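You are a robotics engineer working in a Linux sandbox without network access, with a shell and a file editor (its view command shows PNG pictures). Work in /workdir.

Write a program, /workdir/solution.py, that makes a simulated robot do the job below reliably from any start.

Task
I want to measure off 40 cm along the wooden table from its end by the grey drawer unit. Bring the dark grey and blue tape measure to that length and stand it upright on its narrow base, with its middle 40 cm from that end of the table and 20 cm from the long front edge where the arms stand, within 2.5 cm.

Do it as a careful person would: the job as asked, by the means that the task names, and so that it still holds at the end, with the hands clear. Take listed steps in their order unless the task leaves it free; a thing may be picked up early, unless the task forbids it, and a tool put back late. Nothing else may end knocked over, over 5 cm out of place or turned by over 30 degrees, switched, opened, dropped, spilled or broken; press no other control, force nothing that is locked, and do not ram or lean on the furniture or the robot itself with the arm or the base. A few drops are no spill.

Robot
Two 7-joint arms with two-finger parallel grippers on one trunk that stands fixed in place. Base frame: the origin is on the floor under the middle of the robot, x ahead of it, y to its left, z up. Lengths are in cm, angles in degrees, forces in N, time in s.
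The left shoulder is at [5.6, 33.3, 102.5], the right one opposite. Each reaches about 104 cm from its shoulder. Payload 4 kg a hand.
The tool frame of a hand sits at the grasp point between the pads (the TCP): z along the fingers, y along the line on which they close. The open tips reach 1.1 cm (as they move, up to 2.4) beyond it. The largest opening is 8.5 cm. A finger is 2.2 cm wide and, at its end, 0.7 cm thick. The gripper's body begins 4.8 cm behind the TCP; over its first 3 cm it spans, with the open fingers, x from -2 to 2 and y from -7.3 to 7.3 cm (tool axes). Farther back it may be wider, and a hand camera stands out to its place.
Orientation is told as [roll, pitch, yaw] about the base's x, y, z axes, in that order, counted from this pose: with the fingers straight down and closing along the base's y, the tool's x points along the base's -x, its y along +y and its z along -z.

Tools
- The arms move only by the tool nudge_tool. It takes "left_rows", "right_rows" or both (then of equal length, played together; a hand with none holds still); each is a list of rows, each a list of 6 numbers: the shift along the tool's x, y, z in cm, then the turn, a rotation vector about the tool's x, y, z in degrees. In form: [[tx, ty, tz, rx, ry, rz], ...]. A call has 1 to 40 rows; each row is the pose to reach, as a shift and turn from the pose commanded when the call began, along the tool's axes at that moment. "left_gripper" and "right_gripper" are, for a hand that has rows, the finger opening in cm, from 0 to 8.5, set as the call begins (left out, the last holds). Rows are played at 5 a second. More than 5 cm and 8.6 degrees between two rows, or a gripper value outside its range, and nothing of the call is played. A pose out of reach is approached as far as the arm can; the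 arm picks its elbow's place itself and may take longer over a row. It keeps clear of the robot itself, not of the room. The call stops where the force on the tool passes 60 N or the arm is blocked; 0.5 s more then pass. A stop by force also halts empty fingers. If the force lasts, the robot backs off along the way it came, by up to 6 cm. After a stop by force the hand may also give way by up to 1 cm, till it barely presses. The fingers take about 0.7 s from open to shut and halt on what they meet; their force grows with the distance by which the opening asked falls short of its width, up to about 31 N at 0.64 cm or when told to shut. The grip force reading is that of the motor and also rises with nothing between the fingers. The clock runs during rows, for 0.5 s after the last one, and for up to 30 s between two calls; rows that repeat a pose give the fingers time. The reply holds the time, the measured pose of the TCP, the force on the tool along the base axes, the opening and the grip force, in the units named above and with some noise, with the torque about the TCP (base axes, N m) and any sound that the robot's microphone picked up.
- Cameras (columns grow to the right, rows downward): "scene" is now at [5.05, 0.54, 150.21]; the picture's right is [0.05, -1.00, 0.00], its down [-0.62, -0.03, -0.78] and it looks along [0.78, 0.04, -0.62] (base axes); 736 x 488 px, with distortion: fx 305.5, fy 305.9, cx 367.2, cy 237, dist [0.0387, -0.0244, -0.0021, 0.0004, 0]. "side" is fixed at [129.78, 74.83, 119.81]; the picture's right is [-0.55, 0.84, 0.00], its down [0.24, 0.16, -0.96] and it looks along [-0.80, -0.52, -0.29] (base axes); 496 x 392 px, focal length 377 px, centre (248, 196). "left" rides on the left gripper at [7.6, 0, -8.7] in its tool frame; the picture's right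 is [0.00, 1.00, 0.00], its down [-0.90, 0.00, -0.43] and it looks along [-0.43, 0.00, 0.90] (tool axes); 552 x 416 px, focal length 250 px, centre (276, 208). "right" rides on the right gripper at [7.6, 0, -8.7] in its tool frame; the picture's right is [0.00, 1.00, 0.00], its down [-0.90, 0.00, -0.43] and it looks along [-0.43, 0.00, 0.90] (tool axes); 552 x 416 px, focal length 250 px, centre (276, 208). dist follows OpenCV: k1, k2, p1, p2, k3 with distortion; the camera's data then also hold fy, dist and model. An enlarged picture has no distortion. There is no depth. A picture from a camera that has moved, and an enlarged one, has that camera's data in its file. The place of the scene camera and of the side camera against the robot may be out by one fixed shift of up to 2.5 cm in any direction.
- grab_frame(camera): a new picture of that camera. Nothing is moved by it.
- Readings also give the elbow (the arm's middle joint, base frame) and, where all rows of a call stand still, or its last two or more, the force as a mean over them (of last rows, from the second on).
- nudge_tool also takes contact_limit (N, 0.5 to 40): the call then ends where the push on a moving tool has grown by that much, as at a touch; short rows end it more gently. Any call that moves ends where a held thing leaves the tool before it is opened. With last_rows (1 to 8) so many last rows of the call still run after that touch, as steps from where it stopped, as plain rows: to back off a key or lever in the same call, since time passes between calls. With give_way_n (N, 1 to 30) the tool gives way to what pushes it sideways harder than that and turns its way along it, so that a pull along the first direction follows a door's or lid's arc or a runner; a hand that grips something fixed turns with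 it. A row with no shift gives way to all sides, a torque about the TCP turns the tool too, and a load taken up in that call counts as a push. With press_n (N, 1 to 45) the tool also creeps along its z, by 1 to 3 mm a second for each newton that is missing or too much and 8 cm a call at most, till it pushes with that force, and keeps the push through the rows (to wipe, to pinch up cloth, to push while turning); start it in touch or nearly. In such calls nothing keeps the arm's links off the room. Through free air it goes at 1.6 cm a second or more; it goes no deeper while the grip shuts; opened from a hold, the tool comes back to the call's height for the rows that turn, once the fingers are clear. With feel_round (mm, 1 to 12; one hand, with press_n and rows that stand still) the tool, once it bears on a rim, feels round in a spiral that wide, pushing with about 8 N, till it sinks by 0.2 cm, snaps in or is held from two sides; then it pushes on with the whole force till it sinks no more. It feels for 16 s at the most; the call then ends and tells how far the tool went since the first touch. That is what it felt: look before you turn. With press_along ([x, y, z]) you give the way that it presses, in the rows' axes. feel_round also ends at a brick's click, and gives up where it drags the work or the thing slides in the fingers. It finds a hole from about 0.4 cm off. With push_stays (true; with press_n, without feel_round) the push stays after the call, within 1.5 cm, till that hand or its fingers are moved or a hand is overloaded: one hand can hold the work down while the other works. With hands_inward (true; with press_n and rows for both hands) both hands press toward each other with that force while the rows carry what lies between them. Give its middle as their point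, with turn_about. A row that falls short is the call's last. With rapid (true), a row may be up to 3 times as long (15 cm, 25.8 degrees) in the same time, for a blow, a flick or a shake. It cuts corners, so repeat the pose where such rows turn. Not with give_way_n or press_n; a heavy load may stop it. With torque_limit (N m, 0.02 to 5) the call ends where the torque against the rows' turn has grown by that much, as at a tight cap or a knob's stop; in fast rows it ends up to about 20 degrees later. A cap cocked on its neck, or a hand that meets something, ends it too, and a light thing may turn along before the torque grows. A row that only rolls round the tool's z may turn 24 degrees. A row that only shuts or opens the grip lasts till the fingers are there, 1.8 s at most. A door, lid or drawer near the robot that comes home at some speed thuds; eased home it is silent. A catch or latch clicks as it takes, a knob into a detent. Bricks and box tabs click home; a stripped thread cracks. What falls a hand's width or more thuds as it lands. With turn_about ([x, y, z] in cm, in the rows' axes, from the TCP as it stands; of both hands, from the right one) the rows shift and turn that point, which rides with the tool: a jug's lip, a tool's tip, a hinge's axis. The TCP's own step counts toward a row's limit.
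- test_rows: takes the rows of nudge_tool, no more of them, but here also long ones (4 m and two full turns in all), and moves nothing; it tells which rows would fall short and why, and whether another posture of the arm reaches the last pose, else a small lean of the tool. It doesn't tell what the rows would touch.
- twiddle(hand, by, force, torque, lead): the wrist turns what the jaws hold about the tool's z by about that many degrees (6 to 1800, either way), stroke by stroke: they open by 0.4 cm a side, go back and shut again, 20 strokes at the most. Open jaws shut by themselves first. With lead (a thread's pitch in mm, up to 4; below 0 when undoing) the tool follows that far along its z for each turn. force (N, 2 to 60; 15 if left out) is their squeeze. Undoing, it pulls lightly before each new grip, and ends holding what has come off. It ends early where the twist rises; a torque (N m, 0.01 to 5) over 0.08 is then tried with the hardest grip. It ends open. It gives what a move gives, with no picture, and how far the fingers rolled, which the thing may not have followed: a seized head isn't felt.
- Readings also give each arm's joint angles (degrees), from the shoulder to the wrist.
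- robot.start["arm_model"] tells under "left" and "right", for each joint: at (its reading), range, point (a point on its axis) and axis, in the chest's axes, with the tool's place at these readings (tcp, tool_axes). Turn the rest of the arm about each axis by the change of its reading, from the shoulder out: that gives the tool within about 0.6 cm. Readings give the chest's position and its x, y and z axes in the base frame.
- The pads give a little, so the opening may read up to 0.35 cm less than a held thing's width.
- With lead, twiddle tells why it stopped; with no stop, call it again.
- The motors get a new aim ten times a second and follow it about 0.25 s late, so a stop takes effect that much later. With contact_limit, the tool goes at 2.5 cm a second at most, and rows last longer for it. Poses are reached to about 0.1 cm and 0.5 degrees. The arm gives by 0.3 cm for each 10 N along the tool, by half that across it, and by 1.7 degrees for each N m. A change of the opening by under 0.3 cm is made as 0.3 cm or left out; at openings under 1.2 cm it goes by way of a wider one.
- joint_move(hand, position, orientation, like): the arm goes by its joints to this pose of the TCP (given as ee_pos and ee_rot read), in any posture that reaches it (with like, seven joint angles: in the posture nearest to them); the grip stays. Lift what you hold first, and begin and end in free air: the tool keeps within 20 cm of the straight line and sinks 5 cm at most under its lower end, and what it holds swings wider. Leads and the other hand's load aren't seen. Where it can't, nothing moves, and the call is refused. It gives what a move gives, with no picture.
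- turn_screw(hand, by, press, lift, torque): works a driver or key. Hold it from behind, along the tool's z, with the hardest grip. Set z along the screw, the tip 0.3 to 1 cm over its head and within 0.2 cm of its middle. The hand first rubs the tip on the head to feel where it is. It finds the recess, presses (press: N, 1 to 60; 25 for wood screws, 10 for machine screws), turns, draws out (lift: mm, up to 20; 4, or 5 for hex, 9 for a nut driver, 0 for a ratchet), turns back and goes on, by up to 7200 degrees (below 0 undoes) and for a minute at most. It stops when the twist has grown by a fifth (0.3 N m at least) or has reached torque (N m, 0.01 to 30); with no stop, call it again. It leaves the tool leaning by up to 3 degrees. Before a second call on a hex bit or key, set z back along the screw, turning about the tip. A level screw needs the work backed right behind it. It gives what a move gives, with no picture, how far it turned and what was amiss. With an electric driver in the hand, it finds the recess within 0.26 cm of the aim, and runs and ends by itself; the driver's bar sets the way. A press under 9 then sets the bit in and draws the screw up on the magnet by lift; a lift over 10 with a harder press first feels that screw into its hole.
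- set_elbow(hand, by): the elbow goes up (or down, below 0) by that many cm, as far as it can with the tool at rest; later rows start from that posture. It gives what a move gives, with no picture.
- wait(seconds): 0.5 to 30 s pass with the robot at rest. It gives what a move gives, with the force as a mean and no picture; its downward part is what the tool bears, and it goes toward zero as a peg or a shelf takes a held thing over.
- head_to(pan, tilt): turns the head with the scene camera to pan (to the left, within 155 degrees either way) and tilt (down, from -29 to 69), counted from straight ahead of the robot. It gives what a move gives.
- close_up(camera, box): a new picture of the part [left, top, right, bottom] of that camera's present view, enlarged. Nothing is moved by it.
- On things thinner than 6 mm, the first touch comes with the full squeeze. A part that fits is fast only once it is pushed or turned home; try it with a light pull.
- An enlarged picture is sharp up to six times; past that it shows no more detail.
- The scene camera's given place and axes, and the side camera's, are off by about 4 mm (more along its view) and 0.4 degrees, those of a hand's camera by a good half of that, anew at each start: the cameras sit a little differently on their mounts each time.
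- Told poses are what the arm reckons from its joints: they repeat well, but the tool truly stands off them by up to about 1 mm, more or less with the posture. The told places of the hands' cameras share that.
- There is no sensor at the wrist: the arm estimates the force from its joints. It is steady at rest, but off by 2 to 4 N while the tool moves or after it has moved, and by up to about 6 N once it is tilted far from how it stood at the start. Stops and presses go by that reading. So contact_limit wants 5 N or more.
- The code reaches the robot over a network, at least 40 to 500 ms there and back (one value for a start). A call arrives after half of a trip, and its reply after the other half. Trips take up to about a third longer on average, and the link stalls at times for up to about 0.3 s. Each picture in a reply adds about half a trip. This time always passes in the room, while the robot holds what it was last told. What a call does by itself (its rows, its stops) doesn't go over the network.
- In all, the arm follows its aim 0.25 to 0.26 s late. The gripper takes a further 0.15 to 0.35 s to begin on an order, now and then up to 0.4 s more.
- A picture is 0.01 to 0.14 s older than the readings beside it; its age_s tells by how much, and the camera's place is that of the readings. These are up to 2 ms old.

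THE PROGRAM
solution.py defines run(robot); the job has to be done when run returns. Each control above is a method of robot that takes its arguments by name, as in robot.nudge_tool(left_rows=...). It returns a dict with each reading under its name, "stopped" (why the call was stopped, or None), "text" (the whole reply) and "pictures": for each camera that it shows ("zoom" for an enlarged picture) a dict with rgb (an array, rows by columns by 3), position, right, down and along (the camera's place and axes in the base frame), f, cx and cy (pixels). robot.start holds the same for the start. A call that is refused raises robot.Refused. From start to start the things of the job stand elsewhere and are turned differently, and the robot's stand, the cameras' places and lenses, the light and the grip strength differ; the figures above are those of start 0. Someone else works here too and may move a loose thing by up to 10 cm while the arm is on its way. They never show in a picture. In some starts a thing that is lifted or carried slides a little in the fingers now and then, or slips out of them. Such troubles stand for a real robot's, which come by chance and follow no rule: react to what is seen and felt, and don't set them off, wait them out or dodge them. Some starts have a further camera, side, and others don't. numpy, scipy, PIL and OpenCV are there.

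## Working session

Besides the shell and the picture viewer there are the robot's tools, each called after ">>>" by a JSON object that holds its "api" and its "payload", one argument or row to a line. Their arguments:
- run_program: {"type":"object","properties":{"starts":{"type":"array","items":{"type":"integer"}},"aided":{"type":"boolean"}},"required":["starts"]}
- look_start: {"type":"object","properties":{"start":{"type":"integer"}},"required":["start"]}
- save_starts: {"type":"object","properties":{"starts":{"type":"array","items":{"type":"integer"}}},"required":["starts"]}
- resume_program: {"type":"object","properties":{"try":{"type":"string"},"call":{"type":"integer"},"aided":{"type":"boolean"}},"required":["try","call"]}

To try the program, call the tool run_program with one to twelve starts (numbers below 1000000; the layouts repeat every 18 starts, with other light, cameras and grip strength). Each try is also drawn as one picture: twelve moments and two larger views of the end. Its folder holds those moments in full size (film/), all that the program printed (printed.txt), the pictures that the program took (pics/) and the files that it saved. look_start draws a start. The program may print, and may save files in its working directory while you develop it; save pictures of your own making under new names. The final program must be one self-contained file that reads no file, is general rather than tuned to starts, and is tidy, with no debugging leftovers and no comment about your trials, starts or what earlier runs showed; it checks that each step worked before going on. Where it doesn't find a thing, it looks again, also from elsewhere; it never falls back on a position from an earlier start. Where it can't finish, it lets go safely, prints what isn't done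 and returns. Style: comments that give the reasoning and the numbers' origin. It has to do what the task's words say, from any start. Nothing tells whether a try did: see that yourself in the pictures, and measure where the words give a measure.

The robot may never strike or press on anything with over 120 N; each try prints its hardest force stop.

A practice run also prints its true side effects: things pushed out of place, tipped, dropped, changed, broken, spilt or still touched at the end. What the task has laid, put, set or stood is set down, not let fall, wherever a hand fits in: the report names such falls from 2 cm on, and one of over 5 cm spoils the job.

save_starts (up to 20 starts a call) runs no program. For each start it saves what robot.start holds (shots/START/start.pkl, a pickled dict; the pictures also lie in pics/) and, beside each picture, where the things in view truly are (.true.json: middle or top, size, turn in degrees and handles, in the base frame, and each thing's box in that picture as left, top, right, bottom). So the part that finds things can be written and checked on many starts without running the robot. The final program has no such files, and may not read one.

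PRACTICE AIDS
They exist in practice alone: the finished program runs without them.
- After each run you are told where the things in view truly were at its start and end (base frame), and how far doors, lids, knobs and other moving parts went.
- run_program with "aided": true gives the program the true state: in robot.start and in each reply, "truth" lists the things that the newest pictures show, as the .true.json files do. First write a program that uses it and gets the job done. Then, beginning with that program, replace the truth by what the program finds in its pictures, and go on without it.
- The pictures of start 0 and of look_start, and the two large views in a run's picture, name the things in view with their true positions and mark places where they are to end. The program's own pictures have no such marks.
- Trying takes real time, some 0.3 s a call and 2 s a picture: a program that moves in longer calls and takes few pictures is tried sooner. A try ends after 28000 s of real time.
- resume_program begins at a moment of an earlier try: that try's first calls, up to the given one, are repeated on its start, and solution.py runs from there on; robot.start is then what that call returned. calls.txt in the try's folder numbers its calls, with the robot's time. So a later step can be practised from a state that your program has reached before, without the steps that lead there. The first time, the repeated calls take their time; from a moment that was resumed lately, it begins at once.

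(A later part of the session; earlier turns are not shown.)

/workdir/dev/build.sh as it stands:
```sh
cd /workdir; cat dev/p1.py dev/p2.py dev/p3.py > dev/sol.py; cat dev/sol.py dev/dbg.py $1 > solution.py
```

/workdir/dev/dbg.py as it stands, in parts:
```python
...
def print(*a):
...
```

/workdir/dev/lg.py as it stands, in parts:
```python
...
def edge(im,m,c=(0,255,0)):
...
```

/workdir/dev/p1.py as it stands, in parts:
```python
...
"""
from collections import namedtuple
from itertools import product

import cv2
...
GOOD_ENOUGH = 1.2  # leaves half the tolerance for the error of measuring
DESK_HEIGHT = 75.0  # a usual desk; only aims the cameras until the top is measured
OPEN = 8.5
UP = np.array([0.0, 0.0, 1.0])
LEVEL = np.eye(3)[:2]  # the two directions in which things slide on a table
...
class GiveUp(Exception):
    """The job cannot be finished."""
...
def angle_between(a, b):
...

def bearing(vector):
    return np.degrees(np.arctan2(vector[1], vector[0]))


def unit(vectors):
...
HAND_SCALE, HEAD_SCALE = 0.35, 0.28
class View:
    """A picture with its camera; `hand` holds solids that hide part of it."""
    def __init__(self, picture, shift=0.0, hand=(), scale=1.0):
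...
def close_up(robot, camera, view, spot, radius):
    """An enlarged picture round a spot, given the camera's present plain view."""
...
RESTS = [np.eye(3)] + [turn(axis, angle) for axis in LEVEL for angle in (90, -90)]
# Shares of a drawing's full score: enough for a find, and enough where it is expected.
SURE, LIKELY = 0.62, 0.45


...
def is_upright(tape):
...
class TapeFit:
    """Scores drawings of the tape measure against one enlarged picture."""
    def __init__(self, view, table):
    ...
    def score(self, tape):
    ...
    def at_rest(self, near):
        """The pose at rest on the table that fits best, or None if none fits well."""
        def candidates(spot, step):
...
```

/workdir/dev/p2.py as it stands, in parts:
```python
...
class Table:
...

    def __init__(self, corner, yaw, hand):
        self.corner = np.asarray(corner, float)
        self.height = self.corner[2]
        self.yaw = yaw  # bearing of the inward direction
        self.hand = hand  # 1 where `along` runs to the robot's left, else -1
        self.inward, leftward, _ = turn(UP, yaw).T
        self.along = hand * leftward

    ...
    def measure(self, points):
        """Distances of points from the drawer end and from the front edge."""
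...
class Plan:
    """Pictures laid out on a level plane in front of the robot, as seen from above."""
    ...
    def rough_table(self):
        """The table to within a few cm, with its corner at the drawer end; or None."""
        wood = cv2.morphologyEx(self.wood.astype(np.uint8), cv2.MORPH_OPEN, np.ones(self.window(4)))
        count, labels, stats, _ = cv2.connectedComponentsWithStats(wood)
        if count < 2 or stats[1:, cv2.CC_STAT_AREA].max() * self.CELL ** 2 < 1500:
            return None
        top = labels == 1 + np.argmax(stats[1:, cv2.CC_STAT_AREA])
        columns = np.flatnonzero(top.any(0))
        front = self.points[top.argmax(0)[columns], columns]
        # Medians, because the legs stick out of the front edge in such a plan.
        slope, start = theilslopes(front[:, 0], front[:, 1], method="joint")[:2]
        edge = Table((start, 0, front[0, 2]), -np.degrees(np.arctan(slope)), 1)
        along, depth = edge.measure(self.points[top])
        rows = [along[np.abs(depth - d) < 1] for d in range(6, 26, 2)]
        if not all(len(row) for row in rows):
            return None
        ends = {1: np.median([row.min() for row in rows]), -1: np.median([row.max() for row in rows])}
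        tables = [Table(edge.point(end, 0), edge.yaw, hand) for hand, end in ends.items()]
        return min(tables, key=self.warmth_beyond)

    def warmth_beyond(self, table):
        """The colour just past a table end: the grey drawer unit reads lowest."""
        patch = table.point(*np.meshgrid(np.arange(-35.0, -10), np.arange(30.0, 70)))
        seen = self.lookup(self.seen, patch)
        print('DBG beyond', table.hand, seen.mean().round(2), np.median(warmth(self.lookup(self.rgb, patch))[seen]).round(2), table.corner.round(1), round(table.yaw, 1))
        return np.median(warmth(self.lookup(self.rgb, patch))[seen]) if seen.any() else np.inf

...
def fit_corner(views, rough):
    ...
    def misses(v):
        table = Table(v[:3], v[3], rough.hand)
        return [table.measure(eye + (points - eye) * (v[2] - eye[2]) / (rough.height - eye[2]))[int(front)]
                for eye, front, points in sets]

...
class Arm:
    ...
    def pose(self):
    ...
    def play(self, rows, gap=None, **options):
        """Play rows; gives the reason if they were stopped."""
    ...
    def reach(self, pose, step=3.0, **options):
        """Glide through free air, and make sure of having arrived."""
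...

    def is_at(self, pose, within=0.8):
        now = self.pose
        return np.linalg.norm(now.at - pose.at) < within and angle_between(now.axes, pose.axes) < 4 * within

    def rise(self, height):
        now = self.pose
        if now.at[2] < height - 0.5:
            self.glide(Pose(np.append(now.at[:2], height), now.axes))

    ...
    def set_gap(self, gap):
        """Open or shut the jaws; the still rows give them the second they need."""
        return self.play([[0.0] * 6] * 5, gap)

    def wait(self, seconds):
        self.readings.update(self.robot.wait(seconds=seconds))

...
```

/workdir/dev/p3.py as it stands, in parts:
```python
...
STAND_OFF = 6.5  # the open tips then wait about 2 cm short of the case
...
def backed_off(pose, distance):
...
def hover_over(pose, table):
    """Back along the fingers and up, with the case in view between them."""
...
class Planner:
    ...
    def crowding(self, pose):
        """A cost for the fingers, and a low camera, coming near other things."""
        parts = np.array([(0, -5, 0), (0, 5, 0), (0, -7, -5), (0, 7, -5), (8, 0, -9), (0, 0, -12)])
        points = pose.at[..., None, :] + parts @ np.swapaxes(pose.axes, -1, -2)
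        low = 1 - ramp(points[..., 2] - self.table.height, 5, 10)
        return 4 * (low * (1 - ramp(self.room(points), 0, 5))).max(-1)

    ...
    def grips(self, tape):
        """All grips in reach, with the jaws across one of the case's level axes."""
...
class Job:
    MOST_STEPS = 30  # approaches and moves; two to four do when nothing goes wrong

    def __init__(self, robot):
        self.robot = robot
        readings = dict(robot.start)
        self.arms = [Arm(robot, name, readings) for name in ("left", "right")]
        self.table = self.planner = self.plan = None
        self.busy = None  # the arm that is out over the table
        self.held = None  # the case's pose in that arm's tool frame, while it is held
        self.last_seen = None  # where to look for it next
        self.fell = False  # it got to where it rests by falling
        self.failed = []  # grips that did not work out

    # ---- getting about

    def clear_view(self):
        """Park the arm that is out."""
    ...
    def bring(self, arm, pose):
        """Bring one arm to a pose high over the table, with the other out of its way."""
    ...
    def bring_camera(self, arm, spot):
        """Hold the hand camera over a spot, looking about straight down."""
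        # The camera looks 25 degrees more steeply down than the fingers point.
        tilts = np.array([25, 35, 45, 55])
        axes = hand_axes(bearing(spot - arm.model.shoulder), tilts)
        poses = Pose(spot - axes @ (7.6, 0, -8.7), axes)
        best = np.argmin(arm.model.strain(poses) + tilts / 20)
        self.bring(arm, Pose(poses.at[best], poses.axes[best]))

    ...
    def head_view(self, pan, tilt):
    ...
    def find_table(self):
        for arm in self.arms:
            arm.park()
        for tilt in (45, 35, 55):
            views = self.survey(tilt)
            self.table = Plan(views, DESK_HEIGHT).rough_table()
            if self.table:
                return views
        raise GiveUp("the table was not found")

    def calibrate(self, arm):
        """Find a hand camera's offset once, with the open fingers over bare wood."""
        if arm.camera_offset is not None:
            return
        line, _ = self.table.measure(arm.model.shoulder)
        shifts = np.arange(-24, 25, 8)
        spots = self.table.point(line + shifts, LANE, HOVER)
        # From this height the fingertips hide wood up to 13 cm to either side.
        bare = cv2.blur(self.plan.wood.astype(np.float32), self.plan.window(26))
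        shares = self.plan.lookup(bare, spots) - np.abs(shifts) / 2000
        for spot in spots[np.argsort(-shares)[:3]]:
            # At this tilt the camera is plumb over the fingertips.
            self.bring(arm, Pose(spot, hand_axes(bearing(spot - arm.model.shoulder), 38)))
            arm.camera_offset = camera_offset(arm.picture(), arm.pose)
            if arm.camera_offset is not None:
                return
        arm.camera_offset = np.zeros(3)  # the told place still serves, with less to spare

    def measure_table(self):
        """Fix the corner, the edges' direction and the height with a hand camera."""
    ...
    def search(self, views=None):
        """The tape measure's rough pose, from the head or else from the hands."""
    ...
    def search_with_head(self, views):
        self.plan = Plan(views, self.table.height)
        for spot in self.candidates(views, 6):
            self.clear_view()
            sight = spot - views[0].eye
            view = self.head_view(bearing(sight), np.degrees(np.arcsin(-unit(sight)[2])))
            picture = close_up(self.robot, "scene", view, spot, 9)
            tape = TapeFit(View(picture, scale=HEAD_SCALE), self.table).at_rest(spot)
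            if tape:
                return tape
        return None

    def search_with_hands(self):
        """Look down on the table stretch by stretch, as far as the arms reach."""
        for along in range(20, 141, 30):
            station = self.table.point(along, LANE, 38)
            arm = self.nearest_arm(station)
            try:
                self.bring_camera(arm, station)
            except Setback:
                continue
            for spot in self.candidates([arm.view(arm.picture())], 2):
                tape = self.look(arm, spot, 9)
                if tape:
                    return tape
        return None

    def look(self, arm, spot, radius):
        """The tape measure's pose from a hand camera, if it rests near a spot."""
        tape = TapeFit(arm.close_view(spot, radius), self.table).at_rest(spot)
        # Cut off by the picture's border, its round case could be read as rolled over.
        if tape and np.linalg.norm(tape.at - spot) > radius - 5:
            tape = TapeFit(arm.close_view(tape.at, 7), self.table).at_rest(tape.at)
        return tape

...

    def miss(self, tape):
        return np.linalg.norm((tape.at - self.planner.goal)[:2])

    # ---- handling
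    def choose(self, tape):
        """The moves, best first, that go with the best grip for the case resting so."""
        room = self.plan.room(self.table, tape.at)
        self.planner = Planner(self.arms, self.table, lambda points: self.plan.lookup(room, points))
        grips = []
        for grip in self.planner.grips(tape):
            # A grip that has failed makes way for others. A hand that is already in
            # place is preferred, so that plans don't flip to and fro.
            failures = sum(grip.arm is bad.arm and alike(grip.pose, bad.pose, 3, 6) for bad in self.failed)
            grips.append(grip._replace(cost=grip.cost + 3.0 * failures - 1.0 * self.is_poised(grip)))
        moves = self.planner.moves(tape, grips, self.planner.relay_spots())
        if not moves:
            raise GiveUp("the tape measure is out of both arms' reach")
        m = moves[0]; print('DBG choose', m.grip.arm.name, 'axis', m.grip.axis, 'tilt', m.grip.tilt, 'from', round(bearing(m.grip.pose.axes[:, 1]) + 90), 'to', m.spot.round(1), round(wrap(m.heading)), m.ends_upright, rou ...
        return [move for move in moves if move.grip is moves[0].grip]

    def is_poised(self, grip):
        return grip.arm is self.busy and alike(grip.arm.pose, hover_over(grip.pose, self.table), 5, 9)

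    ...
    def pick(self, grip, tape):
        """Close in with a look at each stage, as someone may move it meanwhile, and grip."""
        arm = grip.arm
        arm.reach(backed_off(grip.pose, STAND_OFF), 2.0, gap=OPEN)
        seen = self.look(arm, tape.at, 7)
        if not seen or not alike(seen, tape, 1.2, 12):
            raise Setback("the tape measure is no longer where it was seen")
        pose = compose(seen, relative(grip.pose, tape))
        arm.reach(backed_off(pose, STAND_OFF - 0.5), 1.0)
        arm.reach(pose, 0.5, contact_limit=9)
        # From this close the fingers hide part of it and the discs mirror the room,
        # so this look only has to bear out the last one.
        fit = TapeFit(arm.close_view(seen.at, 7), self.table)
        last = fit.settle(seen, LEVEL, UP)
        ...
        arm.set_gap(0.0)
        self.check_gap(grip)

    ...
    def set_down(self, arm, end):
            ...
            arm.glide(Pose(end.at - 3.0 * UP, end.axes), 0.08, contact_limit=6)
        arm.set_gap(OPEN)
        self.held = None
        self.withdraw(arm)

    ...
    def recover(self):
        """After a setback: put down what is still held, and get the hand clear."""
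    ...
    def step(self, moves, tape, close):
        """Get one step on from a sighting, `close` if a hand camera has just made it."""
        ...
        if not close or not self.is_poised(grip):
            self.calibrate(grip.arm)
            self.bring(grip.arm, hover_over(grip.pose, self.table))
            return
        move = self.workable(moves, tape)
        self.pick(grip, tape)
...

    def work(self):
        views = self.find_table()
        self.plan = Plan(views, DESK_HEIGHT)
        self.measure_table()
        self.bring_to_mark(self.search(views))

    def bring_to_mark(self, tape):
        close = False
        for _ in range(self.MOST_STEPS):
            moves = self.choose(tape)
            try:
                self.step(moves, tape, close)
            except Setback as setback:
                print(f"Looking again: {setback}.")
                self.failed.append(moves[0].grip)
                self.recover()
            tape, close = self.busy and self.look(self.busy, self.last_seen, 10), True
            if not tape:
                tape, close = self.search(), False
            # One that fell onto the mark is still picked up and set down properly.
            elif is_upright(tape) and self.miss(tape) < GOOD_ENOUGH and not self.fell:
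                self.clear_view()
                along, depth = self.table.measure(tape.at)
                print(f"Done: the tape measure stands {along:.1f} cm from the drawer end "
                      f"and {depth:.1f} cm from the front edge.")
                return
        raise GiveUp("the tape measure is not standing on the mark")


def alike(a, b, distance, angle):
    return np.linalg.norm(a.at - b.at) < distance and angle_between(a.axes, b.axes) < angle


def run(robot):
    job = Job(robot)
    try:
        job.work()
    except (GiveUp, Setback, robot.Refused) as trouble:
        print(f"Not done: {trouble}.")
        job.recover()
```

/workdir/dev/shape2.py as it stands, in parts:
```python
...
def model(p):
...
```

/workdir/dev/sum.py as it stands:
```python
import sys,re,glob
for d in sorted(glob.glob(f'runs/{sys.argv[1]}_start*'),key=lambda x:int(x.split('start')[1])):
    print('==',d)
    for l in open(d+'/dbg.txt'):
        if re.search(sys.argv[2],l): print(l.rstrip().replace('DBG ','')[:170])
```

```bash
cd /workdir && python dev/sum.py 009 'fit|HANDS|REAL|last|choose|corner|hand ' | cut -c1-110
```

```text
== runs/009_start25
corner [63.13, -61.99, 75.77, 0.15] [0.01, 0.1, 0.02, 0.06]
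fit [64.06 32.26 79.37] up [0. 0. 1.] yaw -92.2 q 0.75 (1.13, 0.271)
fit [93.23 58.45 79.62] up [1. 0. 0.] yaw -19.9 q -0.02 (1.19, 0.66)
fit [93.28 58.39 79.62] up [1. 0. 0.] yaw -24.4 q -0.02 (1.19, 0.651)
fit [106.62 -67.25  79.62] up [1. 0. 0.] yaw 131.6 q 0.0 (0.0, 0.0)
fit [125.45 -45.54  79.62] up [-1.  0.  0.] yaw 7.8 q 0.0 (1.06, 0.0)
fit [119.16 -62.96  79.37] up [0. 0. 1.] yaw -27.5 q 0.0 (0.0, 0.0)
fit [111.85  33.89  77.62] up [ 0. -1.  0.] yaw -108.4 q 0.0 (1.1, 0.0)
fit [ 99.52 -63.83  77.62] up [0. 1. 0.] yaw 121.3 q 0.0 (0.73, 0.0)
fit [108.03  73.04  77.62] up [ 0. -1.  0.] yaw -87.9 q 0.0 (1.11, 0.017)
fit [106.67  33.27  79.62] up [-1.  0.  0.] yaw 99.4 q 0.0 (1.13, 0.0)
HANDS
fit [ 98.03 -45.72  77.62] up [ 0. -1.  0.] yaw -176.5 q -0.24 (1.19, 0.437)
fit [109.69 -45.58  79.62] up [1. 0. 0.] yaw -31.0 q 0.0 (0.0, 0.0)
fit [ 99.15 -53.8   77.62] up [0. 1. 0.] yaw -177.2 q -0.24 (1.18, 0.443)
fit [106.79 -53.71  79.62] up [1. 0. 0.] yaw 77.4 q 0.0 (0.0, 0.0)
fit [ 97.59 -43.81  79.62] up [1. 0. 0.] yaw -168.5 q -0.02 (1.24, 0.369)
fit [63.41  1.34 79.62] up [-1.  0.  0.] yaw -59.6 q 0.0 (0.0, 0.0)
fit [64.39 32.3  79.37] up [0. 0. 1.] yaw -88.6 q 0.78 (0.57, 0.137)
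fit [105.27  31.14  79.62] up [-1.  0.  0.] yaw -95.6 q 0.0 (1.15, 0.0)
fit [108.52  34.96  79.62] up [-1.  0.  0.] yaw -166.6 q 0.0 (1.11, 0.0)
fit [95.43 59.68 77.62] up [ 0. -1.  0.] yaw 83.2 q -0.06 (1.17, 0.677)
fit [96.42 59.69 79.62] up [1. 0. 0.] yaw -32.9 q 0.01 (1.2, 0.773)
fit [64.5  32.3  79.37] up [0. 0. 1.] yaw -87.9 q 0.75 (0.27, 0.041)
fit [97.81 61.54 79.62] up [1. 0. 0.] yaw 17.4 q 0.1 (1.2, 0.634)
fit [97.99 61.72 79.62] up [1. 0. 0.] yaw 22.2 q 0.1 (1.17, 0.523)
fit [106.8   73.39  79.62] up [-1.  0.  0.] yaw -94.5 q 0.17 (1.13, 0.11)
REAL
fit [ 98.09 -45.75  77.62] up [ 0. -1.  0.] yaw -176.5 q -0.23 (1.19, 0.438)
fit [108.14 -45.41  79.62] up [1. 0. 0.] yaw -14.9 q 0.0 (0.0, 0.0)
fit [110.76 -52.77  79.62] up [1. 0. 0.] yaw 13.7 q 0.0 (0.0, 0.0)
fit [ 98.67 -43.79  79.62] up [1. 0. 0.] yaw -152.2 q -0.14 (1.26, 0.374)
fit [64.47 32.3  79.37] up [0. 0. 1.] yaw -90.5 q 0.78 (0.56, 0.136)
choose right axis 1 tilt 57 from 89 to [ 83.  -21.9  76. ] 59 True 3.1 1463
fit [64.21 32.16 79.37] up [0. 0. 1.] yaw -90.0 q 0.78 (1.01, 0.191)
choose right axis 1 tilt 57 from 90 to [ 83.  -21.9  76. ] 60 True 2.1 1464
fit [64.3  32.19 79.37] up [0. 0. 1.] yaw -90.1 q 0.78 (1.02, 0.19)
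last [-0.04 -0.09  0.  ] 0.2 q 0.77
in hand [-0.02 -0.02  0.26] [76.85 15.82 82.13] q 0.79 swung 0.5 q 0.79
in hand [-0.01 -0.02  0.15] [76.98 -5.77 82.11] q 0.79 swung -0.1 q 0.79
in hand [0.   0.03 0.27] [ 82.87 -21.9   82.09] q 0.76 swung 0.4 q 0.77
fit [ 83.14 -21.79  79.37] up [0. 0. 1.] yaw -121.0 q 0.79 (1.26, 0.189)
== runs/009_start31
corner [62.98, -56.79, 76.08, -0.18] [0.06, 0.05, 0.06, 0.02]
fit [68.05 -1.59 79.68] up [0. 0. 1.] yaw -89.3 q 0.71 (1.18, 0.285)
fit [91.98 63.61 79.93] up [1. 0. 0.] yaw -21.0 q -0.05 (1.19, 0.673)
fit [ 96.04 -38.65  77.93] up [ 0. -1.  0.] yaw -176.2 q -0.2 (1.16, 0.476)
fit [92.04 63.56 79.93] up [1. 0. 0.] yaw -21.6 q -0.04 (1.19, 0.675)
fit [ 95.61 -37.1   79.68] up [0. 0. 1.] yaw 157.9 q -0.26 (1.24, 0.473)
fit [ 96.63 -57.13  77.93] up [0. 1. 0.] yaw 106.2 q 0.0 (0.65, 0.0)
fit [111.19 -57.37  77.93] up [0. 1. 0.] yaw 4.4 q 0.0 (0.69, 0.0)
fit [108.89  40.42  77.93] up [ 0. -1.  0.] yaw -62.8 q 0.0 (1.12, 0.007)
fit [104.41  77.57  79.93] up [-1.  0.  0.] yaw -83.7 q 0.13 (1.14, 0.035)
fit [104.8   38.85  79.93] up [1. 0. 0.] yaw -84.3 q 0.0 (1.16, 0.008)
HANDS
fit [69.57 -3.59 79.68] up [0. 0. 1.] yaw -89.7 q 0.82 (0.88, 0.115)
fit [103.72 -19.72  79.93] up [1. 0. 0.] yaw 130.5 q 0.0 (1.17, 0.004)
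fit [103.74  -3.43  77.93] up [ 0. -1.  0.] yaw 86.4 q 0.0 (1.15, 0.0)
fit [ 96.57 -38.82  79.93] up [1. 0. 0.] yaw 7.7 q -0.01 (1.23, 0.663)
fit [69.7  -3.29 79.68] up [0. 0. 1.] yaw -90.7 q 0.75 (1.21, 0.2)
fit [ 98.05 -38.33  79.93] up [1. 0. 0.] yaw -51.7 q 0.02 (1.43, 0.662)
fit [69.88 -2.49 79.68] up [0. 0. 1.] yaw -91.2 q 0.76 (1.16, 0.121)
fit [105.17  36.84  79.93] up [-1.  0.  0.] yaw -103.5 q 0.0 (1.17, 0.0)
fit [109.89  41.9   79.68] up [0. 0. 1.] yaw -146.0 q 0.0 (1.09, 0.0)
fit [95.32 64.63 77.93] up [ 0. -1.  0.] yaw 84.3 q -0.07 (1.18, 0.678)
fit [95.35 64.5  79.93] up [1. 0. 0.] yaw -27.8 q -0.06 (1.19, 0.797)
fit [107.15  35.92  79.68] up [0. 0. 1.] yaw -93.2 q 0.0 (1.13, 0.0)
fit [97.7  66.83 79.93] up [1. 0. 0.] yaw 19.2 q 0.1 (1.18, 0.542)
fit [97.57 66.83 79.93] up [1. 0. 0.] yaw 19.6 q 0.17 (1.18, 0.557)
fit [108.3   78.28  77.93] up [ 0. -1.  0.] yaw -90.2 q 0.05 (1.14, 0.068)
REAL
fit [69.59 -3.59 79.68] up [0. 0. 1.] yaw -89.2 q 0.82 (0.92, 0.129)
choose right axis 1 tilt 35 from 91 to [ 83.1 -16.9  76.3] 46 True 0.5 1818
fit [69.82 -3.3  79.68] up [0. 0. 1.] yaw -91.2 q 0.74 (1.26, 0.206)
choose right axis 1 tilt 35 from 89 to [ 83.1 -16.9  76.3] 59 True -0.5 1810
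fit [69.72 -3.36 79.68] up [0. 0. 1.] yaw -90.8 q 0.75 (1.25, 0.205)
last [0.13 0.26 0.  ] 1.2 q 0.69
in hand [ 0.12  0.2  -3.18] [ 83.16 -16.78  79.07] q 0.92 swung 0.2 q 0.92
fit [ 83.18 -16.93  79.68] up [0. 0. 1.] yaw -123.0 q 0.74 (1.26, 0.217)
== runs/009_start35
corner [68.17, -61.72, 76.14, -0.1] [0.01, 0.04, 0.02, 0.01]
fit [86.37 32.26 79.74] up [0. 0. 1.] yaw -92.9 q 0.7 (1.19, 0.307)
fit [96.76 57.86 79.99] up [1. 0. 0.] yaw -21.5 q -0.04 (1.19, 0.694)
fit [86.49 32.24 79.74] up [0. 0. 1.] yaw -93.9 q 0.71 (1.19, 0.305)
fit [ 97.38 -43.07  79.99] up [1. 0. 0.] yaw -21.3 q -0.32 (1.24, 0.604)
fit [96.73 57.84 79.99] up [1. 0. 0.] yaw -22.2 q -0.04 (1.19, 0.695)
fit [ 99.45 -43.16  79.74] up [0. 0. 1.] yaw 155.7 q -0.26 (1.24, 0.579)
fit [109.54  70.25  79.99] up [-1.  0.  0.] yaw -89.0 q 0.17 (1.15, 0.095)
fit [ 99.22 -63.08  77.99] up [0. 1. 0.] yaw 1.9 q 0.0 (0.55, 0.0)
fit [115.52 -63.14  77.99] up [0. 1. 0.] yaw 2.9 q 0.0 (0.54, 0.0)
fit [109.5   71.97  79.74] up [0. 0. 1.] yaw 91.2 q 0.14 (1.14, 0.097)
HANDS
fit [102.8  -45.52  77.99] up [ 0. -1.  0.] yaw -179.4 q -0.21 (1.19, 0.765)
fit [103.41 -53.63  77.99] up [0. 1. 0.] yaw -177.6 q -0.21 (1.18, 0.744)
fit [107.27 -44.99  79.99] up [1. 0. 0.] yaw -31.1 q -0.15 (1.32, 0.809)
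fit [101.7  -43.59  79.99] up [1. 0. 0.] yaw -131.1 q 0.08 (1.29, 0.687)
fit [104.99 -43.18  79.99] up [1. 0. 0.] yaw -49.6 q 0.13 (1.46, 0.723)
fit [88.57 31.51 79.74] up [0. 0. 1.] yaw 86.4 q 0.8 (1.09, 0.048)
fit [88.31 32.14 79.74] up [0. 0. 1.] yaw -91.1 q 0.78 (1.21, 0.229)
fit [112.46  35.99  79.99] up [1. 0. 0.] yaw -114.0 q 0.23 (1.15, 0.032)
fit [90.46 56.7  79.99] up [1. 0. 0.] yaw -153.8 q 0.0 (0.0, 0.0)
fit [88.23 32.88 79.74] up [0. 0. 1.] yaw -89.2 q 0.75 (1.16, 0.182)
fit [102.54  59.08  79.99] up [1. 0. 0.] yaw -29.1 q 0.06 (1.18, 0.598)
fit [100.99  59.34  79.74] up [0. 0. 1.] yaw 147.4 q -0.04 (1.19, 0.789)
fit [103.56  62.31  79.99] up [-1.  0.  0.] yaw 20.7 q 0.31 (0.69, 0.243)
fit [112.56  74.29  79.99] up [1. 0. 0.] yaw 165.5 q 0.07 (1.13, 0.098)
fit [111.31  66.74  79.99] up [-1.  0.  0.] yaw -92.1 q 0.07 (1.14, 0.129)
REAL
fit [102.8  -45.51  77.99] up [ 0. -1.  0.] yaw 179.8 q -0.21 (1.19, 0.757)
fit [103.78 -53.96  77.99] up [0. 1. 0.] yaw -170.5 q -0.19 (1.18, 0.745)
fit [101.6  -43.73  79.99] up [1. 0. 0.] yaw 3.7 q 0.08 (1.24, 0.732)
fit [104.89 -43.25  79.99] up [1. 0. 0.] yaw -148.6 q 0.09 (1.27, 0.729)
fit [88.32 32.19 79.74] up [0. 0. 1.] yaw -90.1 q 0.77 (1.21, 0.224)
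choose left axis 0 tilt 35 from 0 to [80.3 -0.2 76.4] -30 True 6.3 271
fit [88.39 32.62 79.74] up [0. 0. 1.] yaw -89.7 q 0.76 (1.22, 0.219)
choose left axis 0 tilt 35 from 0 to [80.3 -0.2 76.4] -30 True 5.3 271
fit [88.54 32.58 79.74] up [0. 0. 1.] yaw -90.0 q 0.75 (1.21, 0.2)
last [0.06 0.05 0.  ] 1.9 q 0.66
in hand [ 0.05  0.   -0.68] [82.38 26.37 81.55] q 0.87 swung 2.6 q 0.87
in hand [-0.01  0.01 -0.08] [82.27  9.71 82.16] q 0.89 swung 0.3 q 0.89
in hand [ 0.   -0.   -0.07] [80.3  -0.18 82.2 ] q 0.88 swung -0.8 q 0.89
fit [8.036e+01 7.000e-02 7.974e+01] up [0. 0. 1.] yaw -119.8 q 0.76 (1.19, 0.194)
choose right axis 1 tilt 35 from 60 to [ 88.2 -21.8  76.4] 30 True 0.5 687
fit [80.28 -0.16 79.74] up [0. 0. 1.] yaw -121.8 q 0.72 (1.26, 0.206)
choose right axis 1 tilt 35 from 58 to [ 88.2 -21.8  76.4] 28 True -0.5 683
fit [80.29 -0.15 79.74] up [0. 0. 1.] yaw -121.3 q 0.73 (1.24, 0.199)
last [0.16 0.16 0.  ] 0.6 q 0.67
in hand [-0.06 -0.07 -0.72] [82.25 -6.63 81.6 ] q 0.93 swung 1.1 q 0.93
in hand [-0.01 -0.01  0.01] [ 82.22 -15.11  82.16] q 0.91 swung 1.8 q 0.91
in hand [ 0.01  0.01 -0.01] [ 88.22 -21.85  82.25] q 0.9 swung 1.4 q 0.9
fit [ 88.18 -21.93  79.74] up [0. 0. 1.] yaw -152.2 q 0.73 (1.26, 0.223)
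```

```bash
cd /workdir && python - <<'E'
def sub(p,old,new,n=1):
    assert p.count(old)>=1,old
    if n==1: assert p.count(old)==1,old
    return p.replace(old,new)
p=open('dev/p1.py').read()
p=sub(p,"from collections import namedtuple\n","from collections import namedtuple\nfrom contextlib import suppress\n")
p=sub(p,"# Shares of a drawing's full score: enough for a find, and enough where it is expected.\nSURE, LIKELY = 0.62, 0.45\n",
"# Shares of a drawing's full score. The case itself earns about 0.8 (sheen and the print\n# cost the rest), and a thing that is only dark or only blue a third at the most.\nSURE, LIKELY = 0.54, 0.42  # enough for a find; enough where it is expected anyway\n")
p=sub(p,"OPEN = 8.5\n","OPEN = 8.5  # the jaws' largest opening\nCAMERA = np.array([7.6, 0.0, -8.7])  # a hand camera's place in its tool frame\n")
open('dev/p1.py','w').write(p)

p=open('dev/p2.py').read()
p=sub(p,"def __init__(self, corner, yaw, hand):","def __init__(self, corner, yaw, sense):")
p=sub(p,"self.hand = hand  # 1 where","self.sense = sense  # 1 where")
p=sub(p,"self.along = hand * leftward","self.along = sense * leftward")
p=sub(p,"edge.yaw, hand) for hand, end in ends.items()]","edge.yaw, sense) for sense, end in ends.items()]")
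p=sub(p,"table.hand,","table.sense,")
p=sub(p,"rough.hand","rough.sense",0)
p=sub(p,'''    def wait(self, seconds):''','''    def open(self):
        """Open the jaws fully, unless they are, and make sure of it."""
        for _ in range(3):
            if self.gap < OPEN - 0.3:
                self.set_gap(OPEN)
        if self.gap < OPEN - 0.3:
            raise GiveUp(f"the {self.name} jaws do not open")

    def wait(self, seconds):''')
p=sub(p,'''        return self.play([[0.0] * 6] * 5, gap)''','''        self.play([[0.0] * 6] * 5, gap)''')
open('dev/p2.py','w').write(p)

p=open('dev/p3.py').read()
p=sub(p,"axes @ (7.6, 0, -8.7)","axes @ CAMERA")
p=sub(p,"(0, 7, -5), (8, 0, -9), (0, 0, -12)])","(0, 7, -5), CAMERA, (0, 0, -12)])")
p=sub(p,"        self.failed = []  # grips that did not work out\n","        self.failed = []  # grips that did not work out\n        self.approaches = 0  # since the last attempt to grip\n")
p=sub(p,"    MOST_STEPS = 30  # approaches and moves; two to four do when nothing goes wrong","    MOST_STEPS = 40  # approaches and moves; two to four do when nothing goes wrong")
p=sub(p,'''            return
        line, _ = self.table.measure(arm.model.shoulder)
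''','''            return
        arm.open()
        line, _ = self.table.measure(arm.model.shoulder)
''')
old=p[p.index("        for spot in self.candidates(views, 6):"):p.index("    def search_with_hands(self):")]
p=sub(p,old,'''        for spot in self.candidates(views, 6):
            tape = self.look_with_head(spot)
            if tape:
                return tape
        return None

''')
p=sub(p,'''    def look(self, arm, spot, radius):''','''    def look_with_head(self, spot):
        """The tape measure's rough pose from the head, if it rests near a spot."""
        self.clear_view()
        sight = unit(spot - self.robot.start["pictures"]["scene"]["position"])
        view = self.head_view(bearing(sight), np.degrees(np.arcsin(-sight[2])))
        picture = close_up(self.robot, "scene", view, spot, 10)
        return TapeFit(View(picture, scale=HEAD_SCALE), self.table).at_rest(spot)

    def look(self, arm, spot, radius):''')
p=sub(p,'''    def miss(self, tape):
        return np.linalg.norm((tape.at - self.planner.goal)[:2])
''','''    def is_finished(self, tape):
        """Whether it stands on the mark, and is still seen there with the hands clear."""
        miss = np.linalg.norm((tape.at - self.planner.goal)[:2])
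        # One that fell onto the mark is still picked up and set down properly.
        if self.fell or miss > GOOD_ENOUGH or not is_upright(tape):
            return False
        seen = self.look_with_head(tape.at)
        # The head may be out by 2.5 cm, and by twice that along a slanted line of sight.
        return bool(seen) and is_upright(seen) and np.linalg.norm(seen.at - tape.at) < 6
''')
old=p[p.index("        grips = []\n        for grip in self.planner.grips(tape):"):p.index("        moves = self.planner.moves(tape, grips")]
p=sub(p,old,'''        grips = [grip._replace(cost=grip.cost + self.bias(grip))
                 for grip in self.planner.grips(tape)]
''')
p=sub(p,'''    def is_poised(self, grip):''','''    def bias(self, grip):
        """A cost that makes a failed grip give way, and keeps plans from flipping to and fro."""
        failures = sum(grip.arm is bad.arm and alike(grip.pose, bad.pose, 3, 6)
                       for bad in self.failed)
        return 3.0 * failures - max(self.approaches, 1) * self.is_poised(grip)

    def is_poised(self, grip):''')
p=sub(p,'''        arm.set_gap(OPEN)
        self.held = None
''','''        arm.open()
        self.held = None
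''')
p=sub(p,'''                arm.set_gap(OPEN)
''','''                arm.open()
''')
p=sub(p,"arm.reach(backed_off(grip.pose, STAND_OFF), 2.0, gap=OPEN)","arm.open()\n        arm.reach(backed_off(grip.pose, STAND_OFF), 2.0)")
p=sub(p,'''            self.calibrate(grip.arm)
            self.bring(grip.arm, hover_over(grip.pose, self.table))
            return
''','''            self.approaches += 1
            self.calibrate(grip.arm)
            self.bring(grip.arm, hover_over(grip.pose, self.table))
            return
        self.approaches = 0
''')
old=p[p.index("    def work(self):"):]
p=sub(p,old,'''    def bring_to_mark(self, tape):
        """Act and look by turns, from a rough sighting on; gives the final pose."""
        close = False
        for _ in range(self.MOST_STEPS):
            moves = self.choose(tape)
            try:
                self.step(moves, tape, close)
            except Setback as setback:
                print(f"Looking again: {setback}.")
                self.failed.append(moves[0].grip)
                self.recover()
            tape = self.busy and self.look(self.busy, self.last_seen, 10)
            if tape and self.is_finished(tape):
                return tape
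            close = bool(tape and self.busy)
            if not close:
                tape = self.search()
        raise GiveUp("the tape measure could not be stood on the mark")

    def work(self):
        views = self.find_table()
        self.measure_table()
        tape = self.bring_to_mark(self.search(views))
        along, depth = self.table.measure(tape.at)
        print(f"Done: the tape measure stands {along:.1f} cm from the drawer end "
              f"and {depth:.1f} cm from the front edge.")


def run(robot):
    troubles = (GiveUp, Setback, robot.Refused)
    job = Job(robot)
    try:
        job.work()
    except troubles as trouble:
        print(f"Not done: the tape measure is not known to stand on the mark; {trouble}.")
        with suppress(*troubles):
            job.recover()
            job.clear_view()
''')
p=sub(p,'''            self.table = Plan(views, DESK_HEIGHT).rough_table()
''','''            self.plan = Plan(views, DESK_HEIGHT)
            self.table = self.plan.rough_table()
''')
p=sub(p,'raise GiveUp("the tape measure could not be stood on the mark")','raise GiveUp("too many attempts have failed")')
open('dev/p3.py','w').write(p)

p=open('dev/p1.py').read()
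p=sub(p,'''def bearing(vector):''','''def alike(a, b, distance, angle):
    return np.linalg.norm(a.at - b.at) < distance and angle_between(a.axes, b.axes) < angle


def bearing(vector):''')
open('dev/p1.py','w').write(p)
p=open('dev/p2.py').read()
old=p[p.index("    def is_at(self, pose, within=0.8):"):p.index("    def rise(self")]
p=sub(p,old,'''    def is_at(self, pose):
        return alike(self.pose, pose, 0.8, 3)  # allows for the arm's give under a load

''')
open('dev/p2.py','w').write(p)
E
sh dev/build.sh; grep -v DBG dev/sol.py > dev/final.py; awk 'length>100{print FILENAME": "NR": "length}' dev/final.py | wc -l; python -m pyflakes dev/final.py 2>&1 | head; cat -n dev/final.py | awk 'length>107' 
```

```text
18
python3.13: No module named pyflakes
   196	        solids.append(np.vstack([box((-2.2, 2.2), side * (half + np.array([0.2, 3.4])), [tip - 3.4]),
   212	        fingers.append(box((-0.7, 0.7), (side * 4.9, side * 5.5), (-2.6, 0.25)))  # the pad's backing
   296	        solids = [(HALO, SURROUND), (DISCS[0], BLUE), (DISCS[1], BLUE), (BUTTON, BLUE), (CASE, GREY)]
   343	            found = [self.slide(Pose(np.append(spot[:2], self.table.height + rest_height(axes)), axes))
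   420	        ends = {1: np.median([row.min() for row in rows]), -1: np.median([row.max() for row in rows])}
   488	        return [table.measure(eye + (points - eye) * (v[2] - eye[2]) / (rough.height - eye[2]))[int(front)]
   541	        cos = np.clip((self.upper ** 2 + reach ** 2 - self.fore ** 2) / (2 * self.upper * reach), -1, 0.9999)
   545	        upper_axes, fore_axes = (np.stack([np.cross(hinge, z), hinge, z], -1) for z in (upper, fore))
   747	        return strain + self.crowding(pose) + 1.5 * ramp(tilt, 40, 65) ** 2 + 1.5 * ramp(-tilt, -10, 30)
   791	                self.ease[key] = self.effort(grip.arm, self.setting_down(held, self.goal, HEADINGS, tilt)).min()
   811	            if not is_upright(tape) and grip.axis != 2 and TILTS[0] - 3 < upright_tilt(held) < TILTS[-1] + 3:
   814	            for (ends_upright, tilt), (index, spot) in product(ways.items(), enumerate([self.goal] + spots)):
   822	                        outlooks[key] = 0.0 if index == 0 and is_upright(after) else self.outlook(after)
   823	                    found.append(Move(grip, spot, first + HEADINGS[i], ends_upright, costs[i] + outlooks[key]))
   828	        (along0, depth0), (along1, depth1) = self.table.measure(start.at), self.table.measure(end.at)
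  1045	        return grip.arm is self.busy and alike(grip.arm.pose, hover_over(grip.pose, self.table), 5, 9)
  1061	            path = [backed_off(grip.pose, STAND_OFF), grip.pose, *carried, end, backed_off(end, STAND_OFF)]
  1090	            raise Setback(f"the jaws are {grip.arm.gap:.1f} cm apart: no good hold on the tape measure")
```

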